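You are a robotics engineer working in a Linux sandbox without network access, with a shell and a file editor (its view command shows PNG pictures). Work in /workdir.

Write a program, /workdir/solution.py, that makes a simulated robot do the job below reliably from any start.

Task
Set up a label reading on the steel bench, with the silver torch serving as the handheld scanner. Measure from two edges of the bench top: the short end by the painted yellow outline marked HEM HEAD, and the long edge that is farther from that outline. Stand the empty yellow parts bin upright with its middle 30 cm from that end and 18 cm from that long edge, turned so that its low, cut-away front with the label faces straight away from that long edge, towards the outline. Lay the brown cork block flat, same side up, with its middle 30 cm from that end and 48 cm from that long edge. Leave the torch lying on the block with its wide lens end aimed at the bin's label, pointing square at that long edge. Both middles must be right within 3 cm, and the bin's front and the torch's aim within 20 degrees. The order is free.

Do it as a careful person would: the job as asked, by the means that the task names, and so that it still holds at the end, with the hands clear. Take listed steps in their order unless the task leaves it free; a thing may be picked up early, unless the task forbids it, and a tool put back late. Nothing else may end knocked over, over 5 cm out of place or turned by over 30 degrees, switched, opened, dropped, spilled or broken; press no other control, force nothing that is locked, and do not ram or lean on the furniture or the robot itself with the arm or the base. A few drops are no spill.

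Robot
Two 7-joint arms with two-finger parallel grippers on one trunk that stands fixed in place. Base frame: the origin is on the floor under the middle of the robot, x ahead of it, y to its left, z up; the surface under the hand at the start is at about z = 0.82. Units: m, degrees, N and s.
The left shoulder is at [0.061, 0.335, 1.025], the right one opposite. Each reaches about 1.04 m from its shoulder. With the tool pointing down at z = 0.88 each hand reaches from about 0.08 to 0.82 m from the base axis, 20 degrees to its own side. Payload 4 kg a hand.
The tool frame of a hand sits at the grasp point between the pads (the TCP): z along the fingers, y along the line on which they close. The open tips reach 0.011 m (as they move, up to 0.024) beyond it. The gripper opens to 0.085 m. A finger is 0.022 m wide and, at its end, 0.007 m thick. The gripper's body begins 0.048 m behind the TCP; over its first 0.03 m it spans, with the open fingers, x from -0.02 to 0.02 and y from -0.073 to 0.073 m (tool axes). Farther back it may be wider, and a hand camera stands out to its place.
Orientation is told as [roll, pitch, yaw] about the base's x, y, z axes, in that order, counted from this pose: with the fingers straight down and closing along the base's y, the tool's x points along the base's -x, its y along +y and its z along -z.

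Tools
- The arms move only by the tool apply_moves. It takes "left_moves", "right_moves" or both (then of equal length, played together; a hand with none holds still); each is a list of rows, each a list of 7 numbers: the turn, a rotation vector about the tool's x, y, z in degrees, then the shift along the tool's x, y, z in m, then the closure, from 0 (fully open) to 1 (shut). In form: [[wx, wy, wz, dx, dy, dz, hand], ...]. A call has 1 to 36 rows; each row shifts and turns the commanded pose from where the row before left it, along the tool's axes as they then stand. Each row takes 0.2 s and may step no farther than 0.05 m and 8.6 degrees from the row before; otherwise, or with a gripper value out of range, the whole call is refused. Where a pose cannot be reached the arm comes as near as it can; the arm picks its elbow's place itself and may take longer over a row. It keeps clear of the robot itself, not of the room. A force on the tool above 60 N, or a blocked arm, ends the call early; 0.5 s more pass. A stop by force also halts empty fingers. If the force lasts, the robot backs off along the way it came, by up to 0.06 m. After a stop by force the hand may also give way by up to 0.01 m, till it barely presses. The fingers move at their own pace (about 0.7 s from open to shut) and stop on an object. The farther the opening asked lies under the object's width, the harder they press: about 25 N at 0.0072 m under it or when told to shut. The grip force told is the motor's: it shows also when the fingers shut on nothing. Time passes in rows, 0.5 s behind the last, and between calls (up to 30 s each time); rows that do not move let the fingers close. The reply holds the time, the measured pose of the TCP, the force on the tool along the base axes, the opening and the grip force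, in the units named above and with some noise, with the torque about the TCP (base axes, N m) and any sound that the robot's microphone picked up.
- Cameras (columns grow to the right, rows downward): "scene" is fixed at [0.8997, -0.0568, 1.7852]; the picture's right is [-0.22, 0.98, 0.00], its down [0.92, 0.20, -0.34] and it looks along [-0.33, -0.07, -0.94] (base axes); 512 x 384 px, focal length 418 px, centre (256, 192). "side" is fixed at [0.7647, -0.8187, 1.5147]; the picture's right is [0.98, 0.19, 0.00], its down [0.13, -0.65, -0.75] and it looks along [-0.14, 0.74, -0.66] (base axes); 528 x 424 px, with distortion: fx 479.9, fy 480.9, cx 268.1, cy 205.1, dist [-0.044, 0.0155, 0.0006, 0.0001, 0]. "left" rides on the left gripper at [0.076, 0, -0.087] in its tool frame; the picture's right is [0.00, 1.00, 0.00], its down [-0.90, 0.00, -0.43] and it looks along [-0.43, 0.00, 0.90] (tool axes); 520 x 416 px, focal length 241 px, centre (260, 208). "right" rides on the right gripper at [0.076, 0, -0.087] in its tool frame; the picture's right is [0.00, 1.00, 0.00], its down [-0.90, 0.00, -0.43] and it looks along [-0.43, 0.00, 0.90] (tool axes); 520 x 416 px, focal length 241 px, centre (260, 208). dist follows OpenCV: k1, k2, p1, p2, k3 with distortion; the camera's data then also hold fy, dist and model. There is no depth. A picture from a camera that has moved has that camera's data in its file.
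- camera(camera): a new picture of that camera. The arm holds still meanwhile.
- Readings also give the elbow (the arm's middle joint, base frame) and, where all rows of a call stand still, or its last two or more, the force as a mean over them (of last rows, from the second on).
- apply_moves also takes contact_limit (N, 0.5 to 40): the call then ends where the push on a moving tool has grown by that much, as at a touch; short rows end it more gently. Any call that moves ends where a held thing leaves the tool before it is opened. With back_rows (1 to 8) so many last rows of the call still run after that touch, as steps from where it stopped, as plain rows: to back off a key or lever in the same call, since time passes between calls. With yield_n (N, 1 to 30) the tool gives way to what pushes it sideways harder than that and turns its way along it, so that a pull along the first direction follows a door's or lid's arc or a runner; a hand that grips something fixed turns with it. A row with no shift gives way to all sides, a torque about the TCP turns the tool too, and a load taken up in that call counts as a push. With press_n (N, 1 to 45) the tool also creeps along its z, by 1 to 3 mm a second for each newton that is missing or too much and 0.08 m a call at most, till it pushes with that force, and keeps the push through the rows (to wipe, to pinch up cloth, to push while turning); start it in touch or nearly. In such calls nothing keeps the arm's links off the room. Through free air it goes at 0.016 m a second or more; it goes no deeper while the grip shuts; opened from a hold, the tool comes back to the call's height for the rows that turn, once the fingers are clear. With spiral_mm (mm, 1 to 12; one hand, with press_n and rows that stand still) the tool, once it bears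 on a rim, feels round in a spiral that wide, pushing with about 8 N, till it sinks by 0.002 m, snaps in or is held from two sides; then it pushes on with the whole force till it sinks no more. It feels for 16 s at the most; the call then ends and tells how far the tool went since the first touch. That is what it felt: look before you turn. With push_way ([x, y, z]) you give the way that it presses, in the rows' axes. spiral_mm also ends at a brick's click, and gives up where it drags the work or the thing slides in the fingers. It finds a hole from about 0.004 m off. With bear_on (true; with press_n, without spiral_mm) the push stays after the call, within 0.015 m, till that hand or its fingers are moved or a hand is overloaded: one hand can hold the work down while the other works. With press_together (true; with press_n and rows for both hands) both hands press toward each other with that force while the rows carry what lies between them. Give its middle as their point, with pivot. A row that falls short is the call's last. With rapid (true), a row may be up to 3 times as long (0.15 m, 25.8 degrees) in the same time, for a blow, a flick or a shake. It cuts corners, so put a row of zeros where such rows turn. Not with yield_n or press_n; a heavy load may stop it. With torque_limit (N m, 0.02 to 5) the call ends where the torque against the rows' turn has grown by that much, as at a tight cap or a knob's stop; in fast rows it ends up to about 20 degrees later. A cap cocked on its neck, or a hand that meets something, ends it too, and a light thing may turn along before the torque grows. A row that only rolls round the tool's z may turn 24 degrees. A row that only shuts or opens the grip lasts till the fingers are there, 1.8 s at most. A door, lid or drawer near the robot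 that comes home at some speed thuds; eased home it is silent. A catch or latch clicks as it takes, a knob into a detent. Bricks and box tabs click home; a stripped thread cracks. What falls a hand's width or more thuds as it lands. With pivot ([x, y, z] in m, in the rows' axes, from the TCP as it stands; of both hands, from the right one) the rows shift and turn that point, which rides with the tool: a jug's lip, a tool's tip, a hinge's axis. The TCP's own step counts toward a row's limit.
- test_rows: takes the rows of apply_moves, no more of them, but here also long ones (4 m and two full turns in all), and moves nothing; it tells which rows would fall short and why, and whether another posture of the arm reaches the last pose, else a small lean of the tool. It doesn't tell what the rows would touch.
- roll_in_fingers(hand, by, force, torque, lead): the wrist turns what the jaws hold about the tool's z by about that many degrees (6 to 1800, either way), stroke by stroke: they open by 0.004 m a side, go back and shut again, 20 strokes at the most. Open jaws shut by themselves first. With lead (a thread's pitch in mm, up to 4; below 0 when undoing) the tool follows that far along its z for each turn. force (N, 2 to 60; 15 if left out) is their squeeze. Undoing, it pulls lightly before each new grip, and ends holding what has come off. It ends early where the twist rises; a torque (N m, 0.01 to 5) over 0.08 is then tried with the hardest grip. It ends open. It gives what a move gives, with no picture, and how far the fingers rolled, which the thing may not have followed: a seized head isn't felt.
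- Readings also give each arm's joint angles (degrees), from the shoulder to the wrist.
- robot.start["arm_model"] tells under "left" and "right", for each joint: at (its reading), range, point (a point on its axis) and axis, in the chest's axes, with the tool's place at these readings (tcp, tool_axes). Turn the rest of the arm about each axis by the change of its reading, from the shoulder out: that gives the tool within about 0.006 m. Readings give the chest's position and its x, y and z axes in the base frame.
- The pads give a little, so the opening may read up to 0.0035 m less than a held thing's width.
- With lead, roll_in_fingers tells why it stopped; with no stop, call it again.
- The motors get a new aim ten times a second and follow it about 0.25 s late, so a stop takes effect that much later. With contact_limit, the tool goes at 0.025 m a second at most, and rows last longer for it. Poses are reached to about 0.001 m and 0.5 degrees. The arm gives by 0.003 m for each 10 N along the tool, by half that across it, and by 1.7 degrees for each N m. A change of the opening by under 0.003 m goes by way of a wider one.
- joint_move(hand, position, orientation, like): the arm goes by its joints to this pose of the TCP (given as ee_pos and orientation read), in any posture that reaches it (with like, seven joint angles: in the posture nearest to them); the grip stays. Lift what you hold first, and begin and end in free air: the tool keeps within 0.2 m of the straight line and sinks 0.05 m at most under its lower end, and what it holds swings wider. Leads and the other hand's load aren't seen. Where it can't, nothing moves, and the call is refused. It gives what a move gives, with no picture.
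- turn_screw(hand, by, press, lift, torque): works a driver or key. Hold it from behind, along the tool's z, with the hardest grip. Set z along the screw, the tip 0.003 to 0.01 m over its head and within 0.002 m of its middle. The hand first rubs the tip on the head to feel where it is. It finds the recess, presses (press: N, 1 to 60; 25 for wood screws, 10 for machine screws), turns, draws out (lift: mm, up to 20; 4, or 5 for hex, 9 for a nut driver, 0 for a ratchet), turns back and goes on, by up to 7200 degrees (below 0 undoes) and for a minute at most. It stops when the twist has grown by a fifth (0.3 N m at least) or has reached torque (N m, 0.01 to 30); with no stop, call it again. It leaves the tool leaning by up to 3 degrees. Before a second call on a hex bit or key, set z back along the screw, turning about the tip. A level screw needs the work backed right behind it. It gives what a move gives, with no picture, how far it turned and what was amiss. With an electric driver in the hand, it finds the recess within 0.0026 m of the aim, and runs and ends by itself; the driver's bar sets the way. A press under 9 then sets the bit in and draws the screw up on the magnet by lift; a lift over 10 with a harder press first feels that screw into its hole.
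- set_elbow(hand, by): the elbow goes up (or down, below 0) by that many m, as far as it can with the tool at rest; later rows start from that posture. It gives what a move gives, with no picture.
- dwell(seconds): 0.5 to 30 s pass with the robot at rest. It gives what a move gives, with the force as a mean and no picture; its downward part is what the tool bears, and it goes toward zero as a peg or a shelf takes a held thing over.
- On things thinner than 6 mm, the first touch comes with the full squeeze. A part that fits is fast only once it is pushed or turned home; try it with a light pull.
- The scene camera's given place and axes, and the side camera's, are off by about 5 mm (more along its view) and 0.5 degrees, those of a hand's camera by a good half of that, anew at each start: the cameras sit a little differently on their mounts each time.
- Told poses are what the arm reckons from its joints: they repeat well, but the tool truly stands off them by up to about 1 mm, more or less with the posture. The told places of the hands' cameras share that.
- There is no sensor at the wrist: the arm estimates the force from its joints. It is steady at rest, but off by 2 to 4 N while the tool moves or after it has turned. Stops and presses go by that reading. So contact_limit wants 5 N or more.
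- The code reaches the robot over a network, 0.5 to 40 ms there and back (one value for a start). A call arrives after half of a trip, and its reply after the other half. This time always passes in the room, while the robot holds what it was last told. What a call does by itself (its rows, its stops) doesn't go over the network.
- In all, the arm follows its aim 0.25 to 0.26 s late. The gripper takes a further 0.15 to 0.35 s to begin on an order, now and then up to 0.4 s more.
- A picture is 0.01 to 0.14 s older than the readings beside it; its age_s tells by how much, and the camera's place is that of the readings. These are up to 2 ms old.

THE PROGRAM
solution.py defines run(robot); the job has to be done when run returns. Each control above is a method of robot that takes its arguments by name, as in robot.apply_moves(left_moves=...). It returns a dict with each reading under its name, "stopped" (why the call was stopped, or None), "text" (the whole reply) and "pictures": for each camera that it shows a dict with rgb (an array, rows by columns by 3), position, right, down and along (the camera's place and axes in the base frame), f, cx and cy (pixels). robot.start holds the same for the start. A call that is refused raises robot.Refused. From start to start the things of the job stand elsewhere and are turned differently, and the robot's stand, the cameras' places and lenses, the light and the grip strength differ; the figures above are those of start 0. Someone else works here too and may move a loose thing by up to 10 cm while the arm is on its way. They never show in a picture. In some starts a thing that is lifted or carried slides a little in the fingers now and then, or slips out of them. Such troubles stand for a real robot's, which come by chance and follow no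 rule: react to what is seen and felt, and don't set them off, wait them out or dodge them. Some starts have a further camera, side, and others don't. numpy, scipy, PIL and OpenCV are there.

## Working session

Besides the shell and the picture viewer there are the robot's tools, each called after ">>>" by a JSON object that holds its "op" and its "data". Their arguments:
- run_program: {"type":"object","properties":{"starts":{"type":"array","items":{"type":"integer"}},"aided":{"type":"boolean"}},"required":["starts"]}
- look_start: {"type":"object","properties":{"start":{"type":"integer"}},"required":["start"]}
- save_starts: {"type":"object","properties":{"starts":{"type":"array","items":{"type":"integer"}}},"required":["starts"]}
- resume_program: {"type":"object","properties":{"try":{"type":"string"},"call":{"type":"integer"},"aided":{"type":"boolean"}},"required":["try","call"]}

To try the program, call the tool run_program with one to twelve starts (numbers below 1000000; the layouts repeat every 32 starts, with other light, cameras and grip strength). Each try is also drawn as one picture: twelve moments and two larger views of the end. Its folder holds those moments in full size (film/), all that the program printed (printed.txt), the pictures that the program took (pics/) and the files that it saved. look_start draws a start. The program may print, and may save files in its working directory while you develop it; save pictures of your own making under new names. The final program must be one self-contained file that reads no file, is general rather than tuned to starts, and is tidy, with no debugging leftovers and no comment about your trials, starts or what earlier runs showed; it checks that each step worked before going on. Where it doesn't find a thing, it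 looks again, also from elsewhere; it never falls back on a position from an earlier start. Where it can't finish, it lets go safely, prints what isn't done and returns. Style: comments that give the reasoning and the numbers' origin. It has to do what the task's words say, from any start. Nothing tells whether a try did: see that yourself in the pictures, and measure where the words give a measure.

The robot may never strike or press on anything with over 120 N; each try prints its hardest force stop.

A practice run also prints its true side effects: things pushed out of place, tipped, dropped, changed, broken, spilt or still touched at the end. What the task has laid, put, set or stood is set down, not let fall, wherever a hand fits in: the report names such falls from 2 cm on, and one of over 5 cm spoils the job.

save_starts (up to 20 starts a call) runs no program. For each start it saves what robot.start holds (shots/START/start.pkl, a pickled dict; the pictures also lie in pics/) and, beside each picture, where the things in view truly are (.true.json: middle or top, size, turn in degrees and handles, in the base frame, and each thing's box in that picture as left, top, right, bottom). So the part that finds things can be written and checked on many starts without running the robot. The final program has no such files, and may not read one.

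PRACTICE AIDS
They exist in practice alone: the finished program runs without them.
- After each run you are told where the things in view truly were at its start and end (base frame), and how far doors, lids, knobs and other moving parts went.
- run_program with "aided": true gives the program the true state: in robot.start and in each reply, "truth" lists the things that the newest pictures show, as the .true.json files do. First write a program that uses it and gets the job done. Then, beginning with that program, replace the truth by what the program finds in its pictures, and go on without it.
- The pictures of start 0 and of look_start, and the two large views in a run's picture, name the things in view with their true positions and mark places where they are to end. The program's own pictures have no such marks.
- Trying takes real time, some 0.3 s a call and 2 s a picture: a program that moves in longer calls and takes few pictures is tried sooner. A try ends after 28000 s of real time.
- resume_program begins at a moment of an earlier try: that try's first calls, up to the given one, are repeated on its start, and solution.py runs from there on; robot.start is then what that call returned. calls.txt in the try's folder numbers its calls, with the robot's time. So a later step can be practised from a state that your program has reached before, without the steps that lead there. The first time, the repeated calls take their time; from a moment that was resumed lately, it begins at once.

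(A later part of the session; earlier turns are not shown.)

```bash
cd /workdir/dev; wc -l p*.py; cat p0_head.py p1_shapes.py
```

```text
   75 p0_head.py
   92 p1_shapes.py
  360 p2_see.py
  419 p3_plan.py
  308 p4_act.py
   42 p9_dev.py
 1296 total
"""Set up a label reading: stand the parts bin, lay the cork block, lay the torch on the block.

The program works in rounds. It looks at the bench, picks the first thing that is not where the
task wants it, moves that thing, and looks again, until all three are seen in place. A thing that
somebody moves, or that slips from the fingers, is thereby found anew and taken again.

Poses of things are 4 x 4 matrices in the base frame. Lengths are in m and angles in radians.
"""
import functools
import itertools
from dataclasses import dataclass

import cv2
import numpy as np
from scipy import ndimage
from scipy.spatial.transform import Rotation

DEG = np.pi / 180
BENCH_Z = 0.82              # height of the bench top, from the robot's description

# The task's measures.
FROM_END = 0.30
BIN_FROM_EDGE = 0.18
BLOCK_FROM_EDGE = 0.48


class GiveUp(Exception):
    """The job cannot be finished; the message tells why."""


class Setback(Exception):
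    """A step did not work out; the program looks again and plans anew."""


# ------------------------------------------------------------------------------------------------
# Geometry
# ------------------------------------------------------------------------------------------------

def wrap(angle):
    return (angle + np.pi) % (2 * np.pi) - np.pi


def frame(x=0.0, y=0.0, z=0.0, yaw=0.0, pitch=0.0):
    """The pose at (x, y, z) that is turned by pitch about y, then by yaw about z."""
    cy, sy, cp, sp = np.cos(yaw), np.sin(yaw), np.cos(pitch), np.sin(pitch)
    return np.array([[cy * cp, -sy, cy * sp, x], [sy * cp, cy, sy * sp, y],
                     [-sp, 0, cp, z], [0, 0, 0, 1]])


def heading(pose):
    return np.arctan2(pose[1, 0], pose[0, 0])


def apply(pose, points):
    return points @ pose[:3, :3].T + pose[:3, 3]


def apart(a, b):
    """How far two poses are from each other, seen from above."""
    return np.hypot(*(a[:2, 3] - b[:2, 3]))


def box(xs, ys, zs):
    return np.array(list(itertools.product(xs, ys, zs)), float)


def skin(corners, spacing=0.012):
    """Points all over a solid whose eight corners are given in the order of box()."""
    counts = [max(2, int(np.linalg.norm(corners[k] - corners[0]) / spacing) + 2) for k in (4, 2, 1)]
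    shares = box(*[np.linspace(0, 1, n) for n in counts])
    shares = shares[((shares == 0) | (shares == 1)).any(axis=1)]
    unit = box((0, 1), (0, 1), (0, 1))
    return np.prod(1 - np.abs(shares[:, None] - unit), axis=2) @ corners


# ------------------------------------------------------------------------------------------------
# Shapes of the things and of the hand, measured on close pictures
# ------------------------------------------------------------------------------------------------

@dataclass(eq=False)
class Thing:
    """Its frame is under its middle, with x along its length, towards its front or lens."""
    name: str
    size: tuple             # length, width, height
    parts: list             # convex pieces that together make its outline
    surface: str            # the View attribute that marks its pixels
    symmetry: float         # the turn after which it looks the same again
    thickness: float        # between the pads, where it is gripped


def bin_parts():
    """Floor, back, the front that is cut down to 0.065, the sides and the two front posts."""
    x, y, top = 0.116, 0.0735, 0.124
    parts = [box((-x, x), (-y, y), (0,)), box((-x,), (-y, y), (0, top)),
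             box((x,), (-y, y), (0, 0.065))]
    for side in (-1, 1):
        parts += [box((-x, x), (side * y,), (0, top)),
                  box((x,), (side * y, side * (y - 0.012)), (0, top))]
    return parts


# Along the torch as it lies: x, height of its axis, radius. Tail, neck, back of the head, lens.
TORCH_RINGS = ((-0.083, 0.0145, 0.0145), (0.018, 0.020, 0.0145),
               (0.045, 0.021, 0.021), (0.083, 0.023, 0.0215))


def torch_parts():
    turn = np.arange(12) * 30 * DEG
    rings = [np.column_stack([np.full(12, x), r * np.cos(turn), z + r * np.sin(turn)])
             for x, z, r in TORCH_RINGS]
    return [np.vstack(pair) for pair in zip(rings, rings[1:])]


BIN = Thing('bin', (0.235, 0.15, 0.125), bin_parts(), 'yellow', 2 * np.pi, 0.003)
BLOCK = Thing('block', (0.11, 0.062, 0.03), [box((-0.055, 0.055), (-0.031, 0.031), (0, 0.03))],
              'cork', np.pi, 0.062)
TORCH = Thing('torch', (0.167, 0.044, 0.044), torch_parts(), 'metal', 2 * np.pi, 0.029)
THINGS = (BIN, BLOCK, TORCH)
BIN_LABEL = box((0.1175,), (-0.052, 0.052), (0.032, 0.058))


def turned(thing, a, b):
    """The angle between two poses of a thing, not counting a turn that leaves it the same."""
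    angle = (heading(a) - heading(b)) % thing.symmetry
    return min(angle, thing.symmetry - angle)


FULL_GAP = 0.0853           # what the open gripper reads
WRIST_TO_TCP = 0.31         # from the arm model


def tip_reach(gap):
    """How far the fingertips stand beyond the TCP: 0.024 shut, 0.011 open, on 0.057 m links."""
    return 0.0245 - 0.057 + np.sqrt(0.057 ** 2 - (gap / 2 - 0.0057) ** 2)


def finger_parts(gap):
    """Pad, knuckle, inner link and outer link of both fingers, in the tool frame."""
    half, tip = gap / 2, tip_reach(gap)
    inner = box((-0.019, 0.019), (0.008, 0.028), (-0.08, tip - 0.042))
    inner[1::2, 1] = (half, half + 0.016) * 2
    outer = box((-0.009, 0.009), (0.03, 0.072), (-0.07, tip - 0.042))
    outer[1::2, 1] = (half + 0.016, half + 0.033) * 2
    finger = [box((-0.011, 0.011), (half, half + 0.013), (tip - 0.038, tip)),
              box((-0.014, 0.014), (half, half + 0.032), (tip - 0.05, tip - 0.039)), inner, outer]
    return finger + [part * (1, -1, 1) for part in finger]


PALM = box((-0.02, 0.02), (-0.038, 0.038), (-0.095, -0.047))
HAND_BACK = [box((-0.02, 0.02), (-0.072, 0.072), (-0.095, -0.07)),      # cranks of the fingers
             box((-0.056, 0.038), (-0.038, 0.038), (-0.13, -0.078)),    # body and cable box
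             box((0.038, 0.10), (-0.025, 0.025), (-0.125, -0.078)),     # camera
             box((-0.04, 0.085), (-0.047, 0.047), (-0.165, -0.13)),     # the wrist's collar
             box((-0.042, 0.042), (-0.042, 0.042), (-0.35, -0.165))]    # wrist


def tool_pose(readings, side):
    pose = frame(*readings[side + '_ee_pos'])
    turn = Rotation.from_euler('xyz', readings[side + '_orientation'], degrees=True)
    pose[:3, :3] = turn.as_matrix() @ np.diag([-1.0, 1, -1])
    return pose


def shoulder(side):
    return np.array([0.06, 0.33 if side == 'left' else -0.33, 1.025])
```

```bash
cd /workdir/dev; cat p2_see.py
```

```text
# ------------------------------------------------------------------------------------------------
# Seeing
# ------------------------------------------------------------------------------------------------

FOUND = 0.55                # the least match (see Witness) that counts as seeing a thing


def disc(radius):
    size = 2 * max(1, int(round(radius))) + 1
    return cv2.getStructuringElement(cv2.MORPH_ELLIPSE, (size, size))


def morph(mask, operation, radius):
    return cv2.morphologyEx(mask.astype(np.uint8), operation, disc(radius)) > 0


def plane(xs, ys, z):
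    return box(xs, ys, (z,)).reshape(len(xs), len(ys), 3)


def fill_hull(mask, pixels, value=1):
    corners = cv2.convexHull((np.clip(pixels, -5000, 5000) * 16).astype(np.int32))
    cv2.fillConvexPoly(mask, corners, value, shift=4)


class View:
    """One picture: its camera, and what kind of surface each pixel shows."""

    def __init__(self, name, picture, readings):
        self.name = name
        self.position = np.array(picture['position'], float)
        self.axes = np.array([picture['right'], picture['down'], picture['along']], float)
        self.focal = np.array([picture['f'], picture.get('fy', picture['f'])])
        self.centre = np.array([picture['cx'], picture['cy']]) - 0.5
        self.radial = picture['dist'][:2] if 'dist' in picture else None
        self.shape = picture['rgb'].shape[:2]
        self.on_hand = name in ('left', 'right')
        self.clear = ~self._robot_mask(readings)
        self._classify(np.asarray(picture['rgb'], np.float32))

    def project(self, points):
        local = (points - self.position) @ self.axes.T
        flat = local[..., :2] / np.maximum(local[..., 2:], 1e-3)
        if self.radial is not None:
            square = np.minimum((flat ** 2).sum(axis=-1, keepdims=True), 1.0)
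            flat = flat * (1 + self.radial[0] * square + self.radial[1] * square ** 2)
        return flat * self.focal + self.centre

    def sample(self, image, grid):
        """The image's values at a 2-D array of points in space; 0 outside the picture."""
        pixels = np.clip(self.project(grid), -10, 2000).astype(np.float32)
        return cv2.remap(image.astype(np.float32), pixels[..., 0], pixels[..., 1], cv2.INTER_LINEAR)

    def error(self, point):
        """Fixed cameras are off by 5 mm and 0.5 degrees, hand cameras by a good half of that."""
        distance = np.linalg.norm(point - self.position)
        return np.hypot(0.005, 0.5 * DEG * distance) * (0.6 if self.on_hand else 1.0)

    def scale(self, point):
        """Pixels for each metre at that point."""
        return self.focal[0] / max(0.08, (point - self.position) @ self.axes[2])

    def _robot_mask(self, readings):
        mask = np.zeros(self.shape, np.uint8)
        ball = box(*[(-1, 0, 1)] * 3)
        ball *= 0.06 / np.maximum(1, np.linalg.norm(ball, axis=1, keepdims=True))   # arm's radius
        for side in ('left', 'right'):
            tool = tool_pose(readings, side)
            parts = finger_parts(readings[side + '_finger_gap']) + [PALM]
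            parts = [apply(tool, part) for part in parts + (HAND_BACK if side != self.name else [])]
            joints = [shoulder(side) - (0, 0, 0.28), shoulder(side), readings[side + '_elbow'],
                      apply(tool, np.array([0, 0, -WRIST_TO_TCP]))]
            for start, end in zip(joints, joints[1:]):
                knots = np.linspace(start, end, 5)
                parts += [np.vstack([a + ball, b + ball]) for a, b in zip(knots, knots[1:])]
            for part in parts:
                if ((part - self.position) @ self.axes[2]).min() > 0.01:
                    fill_hull(mask, self.project(part))
        return morph(mask, cv2.MORPH_DILATE, 5)

    def _bench_pixels(self, tones):
        """Pixels that mostly show bare bench, and the pixels for each metre there."""
        rows, columns = np.indices(self.shape)
        rays = np.dstack([(columns - self.centre[0]) / self.focal[0],
                          (rows - self.centre[1]) / self.focal[1], np.ones(self.shape)]) @ self.axes
        depth = (BENCH_Z - self.position[2]) / np.minimum(rays[..., 2], -1e-3)
        spots = self.position + rays * depth[..., None]
        # Most of what lies ahead of the robot, and is neither dark nor vivid, is the bench.
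        plain = self.clear & (tones[..., 1] < 0.25) & (tones[..., 2] > np.log(50))
        bench = plain & (np.abs(spots[..., 0] - 0.65) < 0.35) & (np.abs(spots[..., 1] + 0.2) < 0.42)
        if bench.sum() < 3000:      # nothing to judge the colours by: the picture tells nothing
            self.clear[:] = False
            bench = ~self.clear
        return bench, self.focal[0] / np.median(depth[bench])

    def _classify(self, rgb):
        """Sort pixels by log(R/G), log(G/B) and log(G), each counted from the bench's own.

        That takes out the camera's colour cast and exposure. The two ratios are then about
        (0.11, 0.10) for the floor, (0.23, 0.39) for cork, (0.17, 0.87) for the yellow of bin and
        paint, and (0.46, 0.40) for orange tool handles; the limits lie between these.
        """
        logs = np.log(cv2.GaussianBlur(rgb, (0, 0), 0.8) + 4)
        tones = np.dstack([logs[..., 0] - logs[..., 1], logs[..., 1] - logs[..., 2], logs[..., 1]])
        bench, scale = self._bench_pixels(tones)
        red, yellow, light = cv2.split(tones - np.median(tones[bench], axis=0))

        self.yellow = (yellow > 0.42) & (red < 0.4 * yellow) & (red > 0)
        self.cork = (yellow > 0.22) & (red > 0.42 * yellow) & (red < 0.9 * yellow)
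        smooth_red = cv2.GaussianBlur(red, (0, 0), 1.0)
        self.floor = (smooth_red > 0.055) & (yellow < 0.22)
        grey = (np.abs(smooth_red) < 0.055) & (np.abs(yellow) < 0.12)
        # Sheen and the lens's dark corners shade the bench, so brightness is counted locally.
        weight = (grey & (light > -0.6) & self.clear).astype(np.float32)
        light = light - cv2.blur(light * weight, (91, 91)) / (cv2.blur(weight, (91, 91)) + 0.01)
        self.dark = light < -0.55
        self.steel = grey & ~self.dark

        # The torch is as grey as the bench, but full of sharp glints, which soft shadows lack.
        # Its pixels lie among fine detail, near a glint, and away from what is coloured or black.
        detail = np.abs(light - cv2.GaussianBlur(light, (0, 0), 1.5))
        sharp = detail > max(0.025, 6 * np.median(detail[bench]))       # well over the grain
        coloured = morph(self.yellow | self.cork | (red > 0.25), cv2.MORPH_OPEN, 0.003 * scale)
        black = morph(self.dark, cv2.MORPH_OPEN, 0.008 * scale)         # wider than its switch
        other = morph(coloured | black, cv2.MORPH_DILATE, 3) | ~self.clear
        busy = morph(sharp & ~other & ~self.dark, cv2.MORPH_CLOSE, 0.013 * scale)
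        glints = morph(busy & ~other & (light > 0.18), cv2.MORPH_OPEN, 1)
        near_glint = ndimage.distance_transform_edt(~glints) < 0.04 * scale
        self.metal = morph(busy, cv2.MORPH_ERODE, 1) & near_glint & ~other

    def outline(self, thing, pose):
        mask = np.zeros(self.shape, np.uint8)
        for part in thing.parts:
            fill_hull(mask, self.project(apply(pose, part)))
        return mask > 0


class Witness:
    """What one picture says for or against poses of one thing near a guess."""

    def __init__(self, view, thing, guess, others):
        self.view, self.thing = view, thing
        self.points = np.vstack(thing.parts)
        self.cuts = np.cumsum([len(part) for part in thing.parts])[:-1]
        reach = thing.size[0] / 2 + 0.07
        room = guess[:3, 3] + box((-reach, reach), (-reach, reach), (0, thing.size[2]))
        pixels = view.project(room)
        self.low, high = [np.clip(limit, 0, view.shape[::-1]).astype(int)
                          for limit in (pixels.min(axis=0), pixels.max(axis=0))]
        self.votes = votes(view, thing, others)[self.low[1]:high[1], self.low[0]:high[0]].copy()
        self.scale = view.scale(guess[:3, 3])
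        self.trust = view.error(guess[:3, 3]) ** -2

    def draw(self, pose):
        mask = np.zeros(self.votes.shape, np.uint8)
        for pixels in np.split(self.view.project(apply(pose, self.points)) - self.low, self.cuts):
            fill_hull(mask, pixels)
        if self.thing is BIN and (self.view.position - pose[:3, 3]) @ pose[:3, 0] > BIN_LABEL[0, 0]:
            fill_hull(mask, self.view.project(apply(pose, BIN_LABEL)) - self.low, 0)
        return mask

    def score(self, pose):
        """The area inside the outline that looks like the thing, less the area that does not."""
        mask = self.draw(pose)
        return cv2.mean(self.votes, mask)[0] * cv2.countNonZero(mask) * self.trust / self.scale ** 2

    def match(self, pose):
        """How well the outline is filled and its surround empty (1 at best); the share in view."""
        mask = self.draw(pose)
        away = cv2.distanceTransform(1 - mask, cv2.DIST_L2, 3) / self.scale
        known = self.votes != 0
        inside, around = known & (mask > 0), known & (away > 0.006) & (away < 0.02)
        if inside.sum() < 30 or around.sum() < 30:
            return 0.0, 0.0
        share = inside.sum() / self.scale ** 2 / (self.thing.size[0] * self.thing.size[1])
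        return (self.votes[inside] > 0).mean() - (self.votes[around] > 0).mean(), min(1.0, share)


def votes(view, thing, others):
    """For each pixel: 1 if it looks like the thing, -1 if not, 0 if the thing may be hidden."""
    own = getattr(view, thing.surface)
    known = view.clear.copy()
    for other, pose in others.items():
        if other.size[2] > thing.size[2]:
            known &= own | ~view.outline(other, pose)
    return np.where(own, 1, -1).astype(np.float32) * known


def climb(score, steps, rounds):
    """The offsets, starting from none, with the highest score; the steps halve in each round."""
    moves = np.vstack([np.diag(steps), -np.diag(steps)])
    best = np.zeros(len(steps))
    top = score(best)
    for _ in range(rounds):
        for _ in range(8):
            before = top
            for move in moves:
                value = score(best + move)
                if value > top:
                    best, top = best + move, value
            if top == before:
                break
        moves = moves / 2
    return best, top


@dataclass
class Sighting:
    pose: np.ndarray
    score: float
    match: float

    def merit(self):
        return self.score * self.match


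def testify(views, thing, guess, others):
    witnesses = [Witness(view, thing, guess, others) for view in views]
    return [witness for witness in witnesses if np.count_nonzero(witness.votes) > 100]


def judge(witnesses, pose):
    if not witnesses:
        return Sighting(pose, 0.0, 0.0)
    matches, shares = np.array([witness.match(pose) for witness in witnesses]).T
    weights = shares * [witness.trust for witness in witnesses]
    # A glimpse of a part counts for less than a full view.
    match = matches @ weights / max(weights.sum(), 1.0) * min(1.0, np.sqrt(shares.sum()))
    return Sighting(pose, max(0.0, sum(witness.score(pose) for witness in witnesses)), match)


def fit(views, thing, guess, others):
    """Slide and turn a resting thing from a guess, either end first, to match the pictures."""
    witnesses = testify(views, thing, guess, others)

    def refine(start, step, rounds):
        def pose(offset):
            return start @ frame(offset[0], offset[1], yaw=offset[2])
        offset, top = climb(lambda offset: sum(w.score(pose(offset)) for w in witnesses),
                            (step, step, 2 * step / thing.size[0]), rounds)
        return pose(offset), top

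    rough, _ = refine(guess, 0.008, 2)
    turns = np.arange(0, 2 * np.pi, np.pi) if thing.symmetry > np.pi else [0.0]
    ways = [refine(rough @ frame(yaw=turn), 0.004, 3) for turn in turns]
    return judge(witnesses, max(ways, key=lambda way: way[1])[0])


def fit_resting(views, thing, guess, others):
    """Fit a thing on the bench or, if it is the torch and its middle is over the block, on that."""
    def at(height):
        return fit(views, thing, frame(*guess[:2, 3], BENCH_Z + height, heading(guess)), others)

    if thing is TORCH and BLOCK in others and apart(guess, others[BLOCK]) < 0.1:
        sighting = at(BLOCK.size[2])
        middle = apply(np.linalg.inv(others[BLOCK]), sighting.pose[:3, 3])
        if (np.abs(middle[:2]) < np.array(BLOCK.size[:2]) / 2).all() and sighting.match > FOUND:
            return sighting
    return at(0)


def fit_held(views, thing, guess, spot):
    """Fit a gripped thing: between the pads it can only slide, and swing about the grip's spot."""
    witnesses = testify(views, thing, guess, {})

    def pose(offset):
        swing = frame(*spot, pitch=offset[2]) @ frame(*np.negative(spot))
        return guess @ frame(offset[0], 0, offset[1]) @ swing

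    offset, _ = climb(lambda offset: sum(w.score(pose(offset)) for w in witnesses),
                      (0.004, 0.004, 4 * DEG), 3)
    return judge(witnesses, pose(offset))


def search(views, thing, bench, others):
    """Look for a thing all over the bench within reach.

    The pictures are laid into one map from above, the thing's footprint is tried at each place
    and turn, and the best few places are fitted properly.
    """
    cell = 0.005
    grid = plane(np.arange(0.15, 1.05, cell), np.arange(-0.7, 0.7, cell), BENCH_Z + 0.02)
    total = sum(view.sample(votes(view, thing, others), grid) for view in views)
    total /= np.maximum(1.5, sum(view.sample(view.clear, grid) for view in views))
    half = np.array(thing.size[:2]) / 2 * (1, 0.75 if thing is TORCH else 1)    # its mean width
    span = np.arange(-int(np.hypot(*half + 0.025) / cell), int(np.hypot(*half + 0.025) / cell) + 1)
    offsets = plane(span * cell, span * cell, 0)
    turns = np.arange(0, 180, 10) * DEG
    scores = []
    for turn in turns:
        beyond = (np.abs(apply(frame(yaw=-turn), offsets)[..., :2]) - half).max(axis=2)
        inside, around = beyond <= 0, (beyond > 0.005) & (beyond < 0.025)
        scores.append(cv2.filter2D(total, -1, inside / inside.sum() - around / around.sum() / 2))
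    scores = np.array(scores)
    peaks = np.where(bench.margin(grid) > 0.015, scores.max(axis=0), -9)
    best, highest = None, peaks.max()
    for _ in range(3):
        at = np.unravel_index(peaks.argmax(), peaks.shape)
        if best and peaks[at] < 0.5 * highest:
            break
        guess = frame(*grid[at][:2], BENCH_Z, turns[scores[:, at[0], at[1]].argmax()])
        sighting = fit_resting(views, thing, guess, others)
        if not best or sighting.merit() > best.merit():
            best = sighting
        peaks[np.linalg.norm(grid - grid[at], axis=2) < 0.08] = -9
    return best


class Bench:
    """The corner of the bench top from which the task measures.

    The robot stands at the long edge that is away from the painted outline, with the outline's
    short end to its left. In the corner's frame the top is where x > 0 and y < 0.
    """

    def __init__(self, views):
        """Find the square corner that takes in the most steel and the least floor."""
        rough = max((self._best_corner(views, turn * DEG, 0.01) for turn in range(-24, 25, 3)),
                    key=lambda found: found[0])[1]
        turns = heading(rough) + np.arange(-2, 2.1, 0.5) * DEG
        self.corner = max((self._best_corner(views, turn, 0.003) for turn in turns),
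                          key=lambda found: found[0])[1]

    @staticmethod
    def _best_corner(views, turn, cell):
        middle = frame(0.45, 0.0, BENCH_Z, turn)
        span = np.arange(-0.6, 0.6, cell)
        local = plane(span, span, 0)
        grid = apply(middle, local)
        total = sum(view.sample((1.0 * view.steel - view.floor - view.dark) * view.clear, grid)
                    / view.error(middle[:3, 3]) for view in views)
        total *= np.linalg.norm(local, axis=2) < 0.6        # the same ground for every turn
        sums = total[::-1].cumsum(axis=0)[::-1].cumsum(axis=1)
        i, j = np.unravel_index(sums.argmax(), sums.shape)
        return sums[i, j], middle @ frame(span[i] - cell / 2, span[j] + cell / 2)

    def confirmed(self, views):
        """Steel gives way to floor across both edges, and the painted outline lies as it should."""
        def share(surface, from_edge, from_end):
            grid = apply(self.corner, plane(np.arange(*from_edge, 0.005),
                                            -np.arange(*from_end, 0.005), 0))
            seen = sum(view.sample(view.clear, grid).sum() for view in views)
            return sum(view.sample(getattr(view, surface) & view.clear, grid).sum()
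                       for view in views) / max(seen, 1.0)

        inside, outside, along = (0.01, 0.035), (-0.035, -0.01), (0.02, 0.45)
        return (share('steel', inside, along) - share('steel', outside, along) > 0.3
                and share('steel', along, inside) - share('steel', along, outside) > 0.3
                and share('yellow', (0.42, 0.8), (0, 0.65)) > 0.015)

    def place(self, from_edge, from_end, yaw=0.0):
        """A pose on the top; with yaw 0 it faces straight away from the long edge."""
        return self.corner @ frame(from_edge, -from_end, yaw=yaw)

    def margin(self, points):
        """How far the points lie inside the two edges."""
        local = apply(np.linalg.inv(self.corner), points)
        return np.minimum(local[..., 0], -local[..., 1])
```

```bash
cd /workdir/dev; cat p3_plan.py
```

```text
# ------------------------------------------------------------------------------------------------
# Planning
#
# A stance is a hand pose (x, y, z, yaw, lean) with the fingers closing along a level line. Yaw is
# the way the hand's camera side faces; with lean the fingers point that way too, which carries
# them beyond the reach of an upright hand. All three things are gripped across their length, so
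# the hand may lean along that length and still meet them squarely.
# ------------------------------------------------------------------------------------------------

UPPER_ARM, FOREARM = 0.421, 0.314       # from the arm model
LONGEST_REACH = 0.72                    # shoulder to wrist, with the elbow still bent by 23 degrees
LEANS = np.array([0, 10, -10, 18, -18, 25, 31, 37]) * DEG
TRAVEL_Z = BENCH_Z + 0.20               # an empty hand passes well over the bin here
CARRY_HEIGHTS = (0.02, 0.045, 0.065, 0.10, 0.15)    # tried from the lowest: the shorter any fall
EASY_GRIP = 3.2                         # a cost (see Grip) that leaves reach and room to spare
# The torch lies back from the block's middle, so that its head bears on the cork.
TORCH_SETBACK = 0.012


def stance_pose(stance):
    return frame(*stance[:4], pitch=-stance[4]) @ np.diag([1.0, -1, -1, 1])


def raised(stance, by):
    return stance + (0, 0, by, 0, 0)


def backed(stance, rise):
    """The stance drawn back along the fingers until it is that much higher."""
    return stance - np.append(stance_pose(stance)[:3, 2], (0, 0)) * rise / np.cos(stance[4])


def hovering(stance):
    """Above the stance, at travel height and far enough for the camera to see a whole thing."""
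    return backed(stance, max(0.14, TRAVEL_Z - stance[2]))


def arm_angles(side, stance):
    """With the elbow up: shoulder-to-wrist length, bend of joint 6, twist of joint 7, bearing."""
    pose = stance_pose(stance)
    wrist = pose[:3, 3] - WRIST_TO_TCP * pose[:3, 2] - shoulder(side)
    length, bearing = np.linalg.norm(wrist), np.arctan2(wrist[1], wrist[0])
    cosine = (length ** 2 + FOREARM ** 2 - UPPER_ARM ** 2) / (2 * length * FOREARM)
    slope = np.arcsin(wrist[2] / length) - np.arccos(np.clip(cosine, -1, 1))
    forearm = frame(yaw=bearing, pitch=-slope)[:3, 0] @ pose[:3, :3]
    return length, np.arccos(forearm[2]), np.arctan2(forearm[1], forearm[0]), bearing


def reaches(side, stance):
    """The joints end at 117 (bend) and 175 degrees (twist); a straight wrist is singular."""
    length, bend, twist, _ = arm_angles(side, stance)
    return 0.29 < length < LONGEST_REACH and 15 * DEG < bend < 110 * DEG and abs(twist) < 145 * DEG


def unwound(side, stance):
    """The stance with its yaw counted so that turning to it stays within joint 7's range."""
    _, _, twist, bearing = arm_angles(side, stance)
    return np.array([*stance[:3], bearing + twist + wrap(stance[3] - bearing - twist), stance[4]])


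def between(start, end, shift=0.015, turn=8 * DEG):
    change = end - start
    steps = max(np.linalg.norm(change[:3]) / shift, np.linalg.norm(change[3:]) / turn)
    return np.linspace(start, end, int(steps) + 2)


@functools.cache
def hand_points(gap):
    return np.vstack([skin(part) for part in finger_parts(gap)]
                     + [skin(part, 0.025) for part in HAND_BACK + [PALM]])


@functools.cache
def thing_points(thing):
    if thing is TORCH:
        return np.vstack([np.vstack(np.linspace(*np.split(part, 2), 8)) for part in thing.parts])
    length, width, height = thing.size
    return skin(box((-length / 2, length / 2), (-width / 2, width / 2), (0, height)), 0.015)


MAP_CELL = 0.004
MAP = plane(np.arange(0.1, 1.15, MAP_CELL), np.arange(-0.85, 0.65, MAP_CELL), BENCH_Z)


def footprint(thing, pose):
    mask = np.zeros(MAP.shape[:2], np.uint8)
    for part in thing.parts:
        fill_hull(mask, (apply(pose, part) - MAP[0, 0])[:, 1::-1] / MAP_CELL)
    return mask > 0


def map_clutter(views, bench, poses):
    """Heights, on the map, of everything on the bench that is not a thing of the job.

    What lies steadily is hardly taller than it is wide. Of that room, whatever a camera sees
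    bare bench through is cut away.
    """
    ground = np.zeros(MAP.shape[:2], bool)
    bare = []
    for view in views:
        middle = bench.place(0.3, 0.5)[:3, 3]
        slack = view.error(middle) * view.scale(middle)
        known = view.clear.copy()
        for thing, pose in poses.items():
            known &= ~morph(view.outline(thing, pose), cv2.MORPH_DILATE, 2 * slack)
        flat = (view.steel | view.yellow | view.floor) & ~view.dark & ~view.metal
        foreign = morph(~flat & known, cv2.MORPH_OPEN, 2)       # drops the fringes of paint
        foreign = morph(foreign, cv2.MORPH_CLOSE, 0.02 * view.scale(middle))
        ground |= view.sample(foreign, MAP + (0, 0, 0.015)) > 0.5
        bare.append(known & ~morph(foreign, cv2.MORPH_DILATE, slack))

    def seen_through(level):
        return np.any([view.sample(mask, MAP + (0, 0, level)) > 0.5
                       for view, mask in zip(views, bare)], axis=0)

    ground &= ~seen_through(0.015) & (bench.margin(MAP) > 0.015)
    ground = morph(ndimage.binary_fill_holes(ground), cv2.MORPH_OPEN, 2)
    labels, count = ndimage.label(ground)
    radii = ndimage.maximum(ndimage.distance_transform_edt(ground), labels, np.arange(count + 1))
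    limit = 2 * MAP_CELL * radii[labels]
    heights = np.minimum(limit, 0.025)
    for level in np.arange(0.03, 0.17, 0.015):
        ground &= (limit > level) & ~seen_through(level)
        heights[ground] = level + 0.01
    return heights


class Obstacles:
    """Tells how far points are, sideways, from anything that stands up to their height."""
    LAYER = 0.005
    HEADROOM = 0.006

    def __init__(self, clutter, things_and_poses):
        self.heights = clutter.copy()
        for thing, pose in things_and_poses:
            top = pose[2, 3] - BENCH_Z + thing.size[2]
            self.heights = np.maximum(self.heights, top * footprint(thing, pose))
        self.distances = np.array([
            cv2.distanceTransform((self.heights <= level + 1e-4).astype(np.uint8), cv2.DIST_L2, 5)
            for level in np.arange(0, 0.2, self.LAYER)]) * MAP_CELL

    def room(self, points):
        cells = np.column_stack([(points[:, 2] - BENCH_Z - self.HEADROOM) // self.LAYER,
                                 np.round((points - MAP[0, 0])[:, :2] / MAP_CELL)])
        cells = np.clip(cells, 0, np.array(self.distances.shape) - 1).astype(int)
        return min(0.1, self.distances[tuple(cells.T)].min())

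    def room_for_thing(self, thing, pose):
        return self.room(apply(pose, thing_points(thing)))

    def room_for_hand(self, stance, gap):
        """The least room on the hand's way down to the stance."""
        return min(self.room(apply(stance_pose(backed(stance, rise)), hand_points(gap)))
                   for rise in (0, 0.02, 0.05, 0.09, 0.13))


@dataclass(frozen=True)
class Grip:
    """A way to hold a thing."""
    thing: Thing
    side: str
    spot: tuple             # the point of the thing that comes between the pads
    tips: float             # height of the fingers' lowest corner over the thing's underside
    turn: float             # 0 with the camera towards the thing's front, else pi
    lean: float
    gap: float              # the opening with which the hand comes and goes

    def stance(self, pose):
        depth = self.spot[2] - self.tips - 0.011 * abs(np.sin(self.lean))   # half a finger's width
        stance = np.array([*apply(pose, np.array(self.spot)), heading(pose) + self.turn, self.lean])
        rise = tip_reach(self.thing.thickness) * np.cos(self.lean) - depth
        return unwound(self.side, backed(stance, rise))

    def cost(self, pose, obstacles):
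        """How awkward the grip is with the thing at that pose; infinite if it cannot be had."""
        stance = self.stance(pose)
        if not all(reaches(self.side, s) for s in (raised(stance, 0.03), stance, hovering(stance))):
            return np.inf
        room = obstacles.room_for_hand(stance, self.gap) if obstacles else 0.1
        if room < MAP_CELL:
            return np.inf
        length, _, twist, _ = arm_angles(self.side, stance)
        play = (self.gap - self.thing.thickness) / 2
        return (abs(self.lean) + 0.2 * twist ** 2 + 20 * max(0, length - 0.69)
                + 0.02 / min(room, 0.03) + 0.015 / play)


def all_grips(thing):
    """Grips about the middle of the length, so that the thing hangs level.

    The bin is pinched by a side wall with the whole pads, the torch just behind its switch. The
    narrower openings are for tight places.
    """
    spots, tips, gaps = {
        BIN: ([(0, 0.0725, 0.107), (0, -0.0725, 0.107)], 0.086, [0.05]),
        BLOCK: ([(0, 0, 0.018)], 0.005, [FULL_GAP, 0.076]),
        TORCH: ([(-0.021, 0, 0.018)], 0.0055, [0.06, 0.045])}[thing]
    return [Grip(thing, side, spot, tips, turn, lean, gap) for side, spot, turn, lean, gap
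            in itertools.product(('left', 'right'), spots, (0, np.pi), LEANS, gaps)]


def usable(grips, pose, obstacles):
    costs = {grip: grip.cost(pose, obstacles) for grip in grips}
    return {grip: cost for grip, cost in costs.items() if cost < np.inf}


@dataclass
class Step:
    """One move of a thing: carried along the route, or, with no grip, drawn over the bench."""
    thing: Thing
    side: str
    gap: float
    start: np.ndarray       # the stance in which the hand meets the thing
    route: list
    target: np.ndarray
    grip: Grip = None


class Planner:
    def __init__(self, bench, clutter, poses, heights=CARRY_HEIGHTS):
        self.bench, self.clutter, self.poses, self.heights = bench, clutter, poses, heights

    def goal(self, thing):
        if thing is BIN:
            return self.bench.place(BIN_FROM_EDGE, FROM_END)
        # The block lies along the line of aim, as a bed for the torch.
        bed = self.bench.place(BLOCK_FROM_EDGE, FROM_END)
        if thing is BLOCK:
            return bed
        if BLOCK in self.poses and self.in_place(BLOCK):
            bed[:2, 3] = self.poses[BLOCK][:2, 3]
        return bed @ frame(TORCH_SETBACK, 0, BLOCK.size[2], np.pi)

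    def in_place(self, thing):
        """Within about half of the task's 3 cm and 20 degrees; the rest is for measuring errors."""
        off = np.linalg.inv(self.goal(thing)) @ self.poses[thing]
        near = np.hypot(*off[:2, 3]) < 0.018 and abs(off[2, 3]) < 0.01
        return near and turned(thing, off, frame()) < (25 if thing is BLOCK else 12) * DEG

    def pending(self):
        return [thing for thing in THINGS if not self.in_place(thing)]

    def without(self, *things):
        kept = {thing: pose for thing, pose in self.poses.items() if thing not in things}
        return Planner(self.bench, self.clutter, kept, self.heights)

    def obstacles(self, *but):
        return Obstacles(self.clutter, self.without(*but).poses.items())

    def next_step(self, begun=None):
        """The step that brings on the first thing that is not in place, or makes room for it.

        A step that is begun keeps its grip and target if it can. An extra step is preferred to
        carrying a thing high over another.
        """
        if begun and begun.grip:
            obstacles = self.obstacles(begun.thing)
            grips = usable([begun.grip], self.poses[begun.thing], obstacles)
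            step = self.transfer(begun.thing, grips, begun.target, obstacles)
            if step and step.route[0][2] < begun.route[0][2] + 0.005:
                return step
        thing = self.pending()[0]
        for heights in (CARRY_HEIGHTS[:2], CARRY_HEIGHTS):
            planner = Planner(self.bench, self.clutter, self.poses, heights)
            step = planner.advance(thing) or planner.make_room(thing)
            if step:
                return step
        raise Setback(f'there is no clear way to move the {thing.name}')

    def make_room(self, thing):
        """Find which other things of the job keep this one from moving, and move one of them."""
        others = [other for other in reversed(THINGS) if other is not thing]
        for count in (1, 2):
            wishes = [(blockers, self.without(*blockers).advance(thing))
                      for blockers in itertools.combinations(others, count)]
            wishes = [(blocker, wish) for blockers, wish in wishes if wish for blocker in blockers]
            for blocker, wish in wishes:
                held = np.linalg.inv(stance_pose(wish.route[0])) @ self.poses[thing]
                swept = [(thing, stance_pose(stance) @ held)
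                         for leg in zip(wish.route, wish.route[1:]) for stance in between(*leg)]
                onward = blocker is BLOCK and not self.in_place(BLOCK) and self.goal_free(BLOCK)
                step = ((onward and self.direct(BLOCK)) or self.aside(blocker, swept)
                        or self.draw_in(blocker))
                if step:
                    return step
            if wishes:
                break
        return None

    def advance(self, thing):
        """Straight to the goal; else to a spot for a better grip; else at least into reach."""
        if not self.goal_free(thing):
            return None
        return self.direct(thing) or self.aside(thing, []) or self.draw_in(thing)

    def goal_free(self, thing):
        return self.may_rest(thing, self.goal(thing), self.obstacles(thing), 0.015)

    def may_rest(self, thing, pose, obstacles, room):
        """There is room for it, and the tall bin would not stand in the way of a later grip."""
        if obstacles.room_for_thing(thing, frame(z=0.008) @ pose) < room:
            return False
        if thing is BIN:
            walls = Obstacles(np.zeros_like(self.clutter), [(BIN, pose)])
            return all(usable(all_grips(other), at, walls) for other, at in self.poses.items()
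                       if other is not BIN and walls.room_for_thing(other, at) < 0.07)
        return True

    def grips_now(self, thing, obstacles):
        if thing is BLOCK and TORCH in self.poses and self.poses[TORCH][2, 3] > BENCH_Z + 0.01:
            return {}       # the torch lies on it
        return usable(all_grips(thing), self.poses[thing], obstacles)

    def direct(self, thing):
        obstacles = self.obstacles(thing)
        return self.transfer(thing, self.grips_now(thing, obstacles), self.goal(thing), obstacles)

    def transfer(self, thing, grips, target, obstacles):
        """The best of the grips that also serves at the target and has a route there."""
        targets = [target @ frame(yaw=turn) for turn in np.arange(0, 2 * np.pi, thing.symmetry)]
        options = [(grips[grip] + cost, grip, pose) for pose in targets
                   for grip, cost in usable(grips, pose, obstacles).items()]
        options.sort(key=lambda option: option[0])
        for height, (_, grip, pose) in itertools.product(self.heights, options[:4]):
            route = self.route(grip, pose, height, obstacles)
            if route:
                start = grip.stance(self.poses[thing])
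                return Step(thing, grip.side, grip.gap, start, route, pose, grip)
        return None

    def route(self, grip, target, height, obstacles):
        """The shortest clear way at this height over the bench, with one bend at the most."""
        thing, origin = grip.thing, self.poses[grip.thing]
        lifts = [BENCH_Z + height - pose[2, 3] for pose in (origin, target)]
        if min(lifts) < 0.012:
            return None
        start, end = raised(grip.stance(origin), lifts[0]), raised(grip.stance(target), lifts[1])
        held = np.linalg.inv(stance_pose(grip.stance(origin))) @ origin
        points = np.vstack([hand_points(thing.thickness), apply(held, thing_points(thing))])
        ends = [(stance, obstacles.room(apply(stance_pose(stance), points)) - MAP_CELL)
                for stance in (start, end)]

        def free(stance):
            # 3 cm of room is kept, except close to an end that has less.
            need = min(0.03, *[room + 0.15 * np.linalg.norm(stance[:2] - at[:2]) for at, room in ends])
            pose = stance_pose(stance)
            return (reaches(grip.side, stance) and self.bench.margin((pose @ held)[:3, 3]) > 0.03
                    and obstacles.room(apply(pose, points)) >= max(need, MAP_CELL))

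        if not (free(start) and free(end)):
            return None
        bends = [(start + end) / 2]
        for x, y, share in box(*[np.arange(-0.24, 0.25, 0.06)] * 2, (0.5, 0, 1)):
            bends.append(bends[0] + (x, y, 0, (share - 0.5) * (end[3] - start[3]), 0))
        bends.sort(key=lambda bend: round(sum(np.hypot(*(bend - at)[:2]) for at, _ in ends), 3))
        for bend in bends:
            if all(free(stance) for at, _ in ends for stance in between(bend, at)):
                return [start, bend, end]
        return None

    def aside(self, thing, reserved):
        """Move a thing to a free spot, turned so that one grip takes it from there to its goal."""
        obstacles, origin, goal = self.obstacles(thing), self.poses[thing], self.goal(thing)
        grips = self.grips_now(thing, obstacles)
        # The spot must also be clear once the things before this one stand at their goals.
        earlier = [(other, self.goal(other)) for other in THINGS[:THINGS.index(thing)]]
        onward = usable(all_grips(thing), goal, Obstacles(self.clutter, earlier))
        if not grips or not onward:
            return None
        later = Obstacles(obstacles.heights, earlier)
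        taken = Obstacles(later.heights, reserved)
        spots = [self.bench.place(*spot) for spot in box(
            np.arange(0.14, 0.5, 0.04), np.arange(0.14, 0.8, 0.04),
            np.arange(0, thing.symmetry - 0.1, 30 * DEG))]
        spots.sort(key=lambda spot: apart(spot, origin) + 0.03 * turned(thing, spot, goal))
        good = (spot for spot in spots
                if (apart(spot, origin) > 0.025 or turned(thing, spot, origin) > 20 * DEG)
                and self.may_rest(thing, spot, taken, 0.045)
                and min(usable(onward, spot, later).values(), default=np.inf) < EASY_GRIP)
        steps = (self.transfer(thing, grips, spot, obstacles) for spot in itertools.islice(good, 12))
        return next(filter(None, steps), None)

    def draw_in(self, thing):
        """Hook both fingers behind a block that lies beyond any grip, and draw it nearer."""
        if thing is not BLOCK:
            return None
        obstacles, origin = self.obstacles(BLOCK), self.poses[BLOCK]
        if origin[0, 3] < shoulder('right')[0] + LONGEST_REACH - 0.08:
            return None                             # reach is not what is lacking
        if origin[0, 1] < 0:
            origin = origin @ frame(yaw=np.pi)      # now its y points away from the robot
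        outward = heading(origin) + np.pi / 2
        gap, slack, tips = 0.06, 0.012, 0.006
        hooks = []
        for lean, side in itertools.product(np.arange(15, 45, 4) * DEG, ('right', 'left')):
            # The fingers' lower edges, 0.011 off their middle, meet the block's far top edge.
            behind = BLOCK.size[1] / 2 + slack + 0.011 / np.cos(lean)
            stance = np.array([*apply(origin, np.array([0, behind, BLOCK.size[2]])), outward, lean])
            rise = tip_reach(gap) * np.cos(lean) + 0.011 * np.sin(lean) + tips - BLOCK.size[2]
            stance = unwound(side, backed(stance, rise))
            if reaches(side, raised(stance, 0.05)) and obstacles.room_for_hand(stance, gap) > 0.006:
                hooks.append((side, stance))
        if not hooks:
            return None
        side, start = hooks[0]
        # Friction at the fingers lets the block follow up to some 25 degrees aslant.
        for need, length, slant in itertools.product(
                (0.02, 0.008), np.arange(0.01, 0.22, 0.015), np.array([0, -12, 12, -25, 25]) * DEG):
            way = -frame(yaw=outward + slant)[:3, 0]
            full = length + 0.02                    # to spare, for a block that lags
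            if (all(obstacles.room_for_thing(BLOCK, frame(*way * part) @ origin) >= need
                    for part in np.linspace(0.02, full, 8))
                    and usable(all_grips(BLOCK), frame(*way * length) @ origin, obstacles)):
                touch = start - np.append(origin[:3, 1] * slack, (0, 0))
                route = [touch, touch + np.append(way * full, (0, 0))]
                return Step(BLOCK, side, gap, start, route, frame(*way * full) @ origin)
        return None
```

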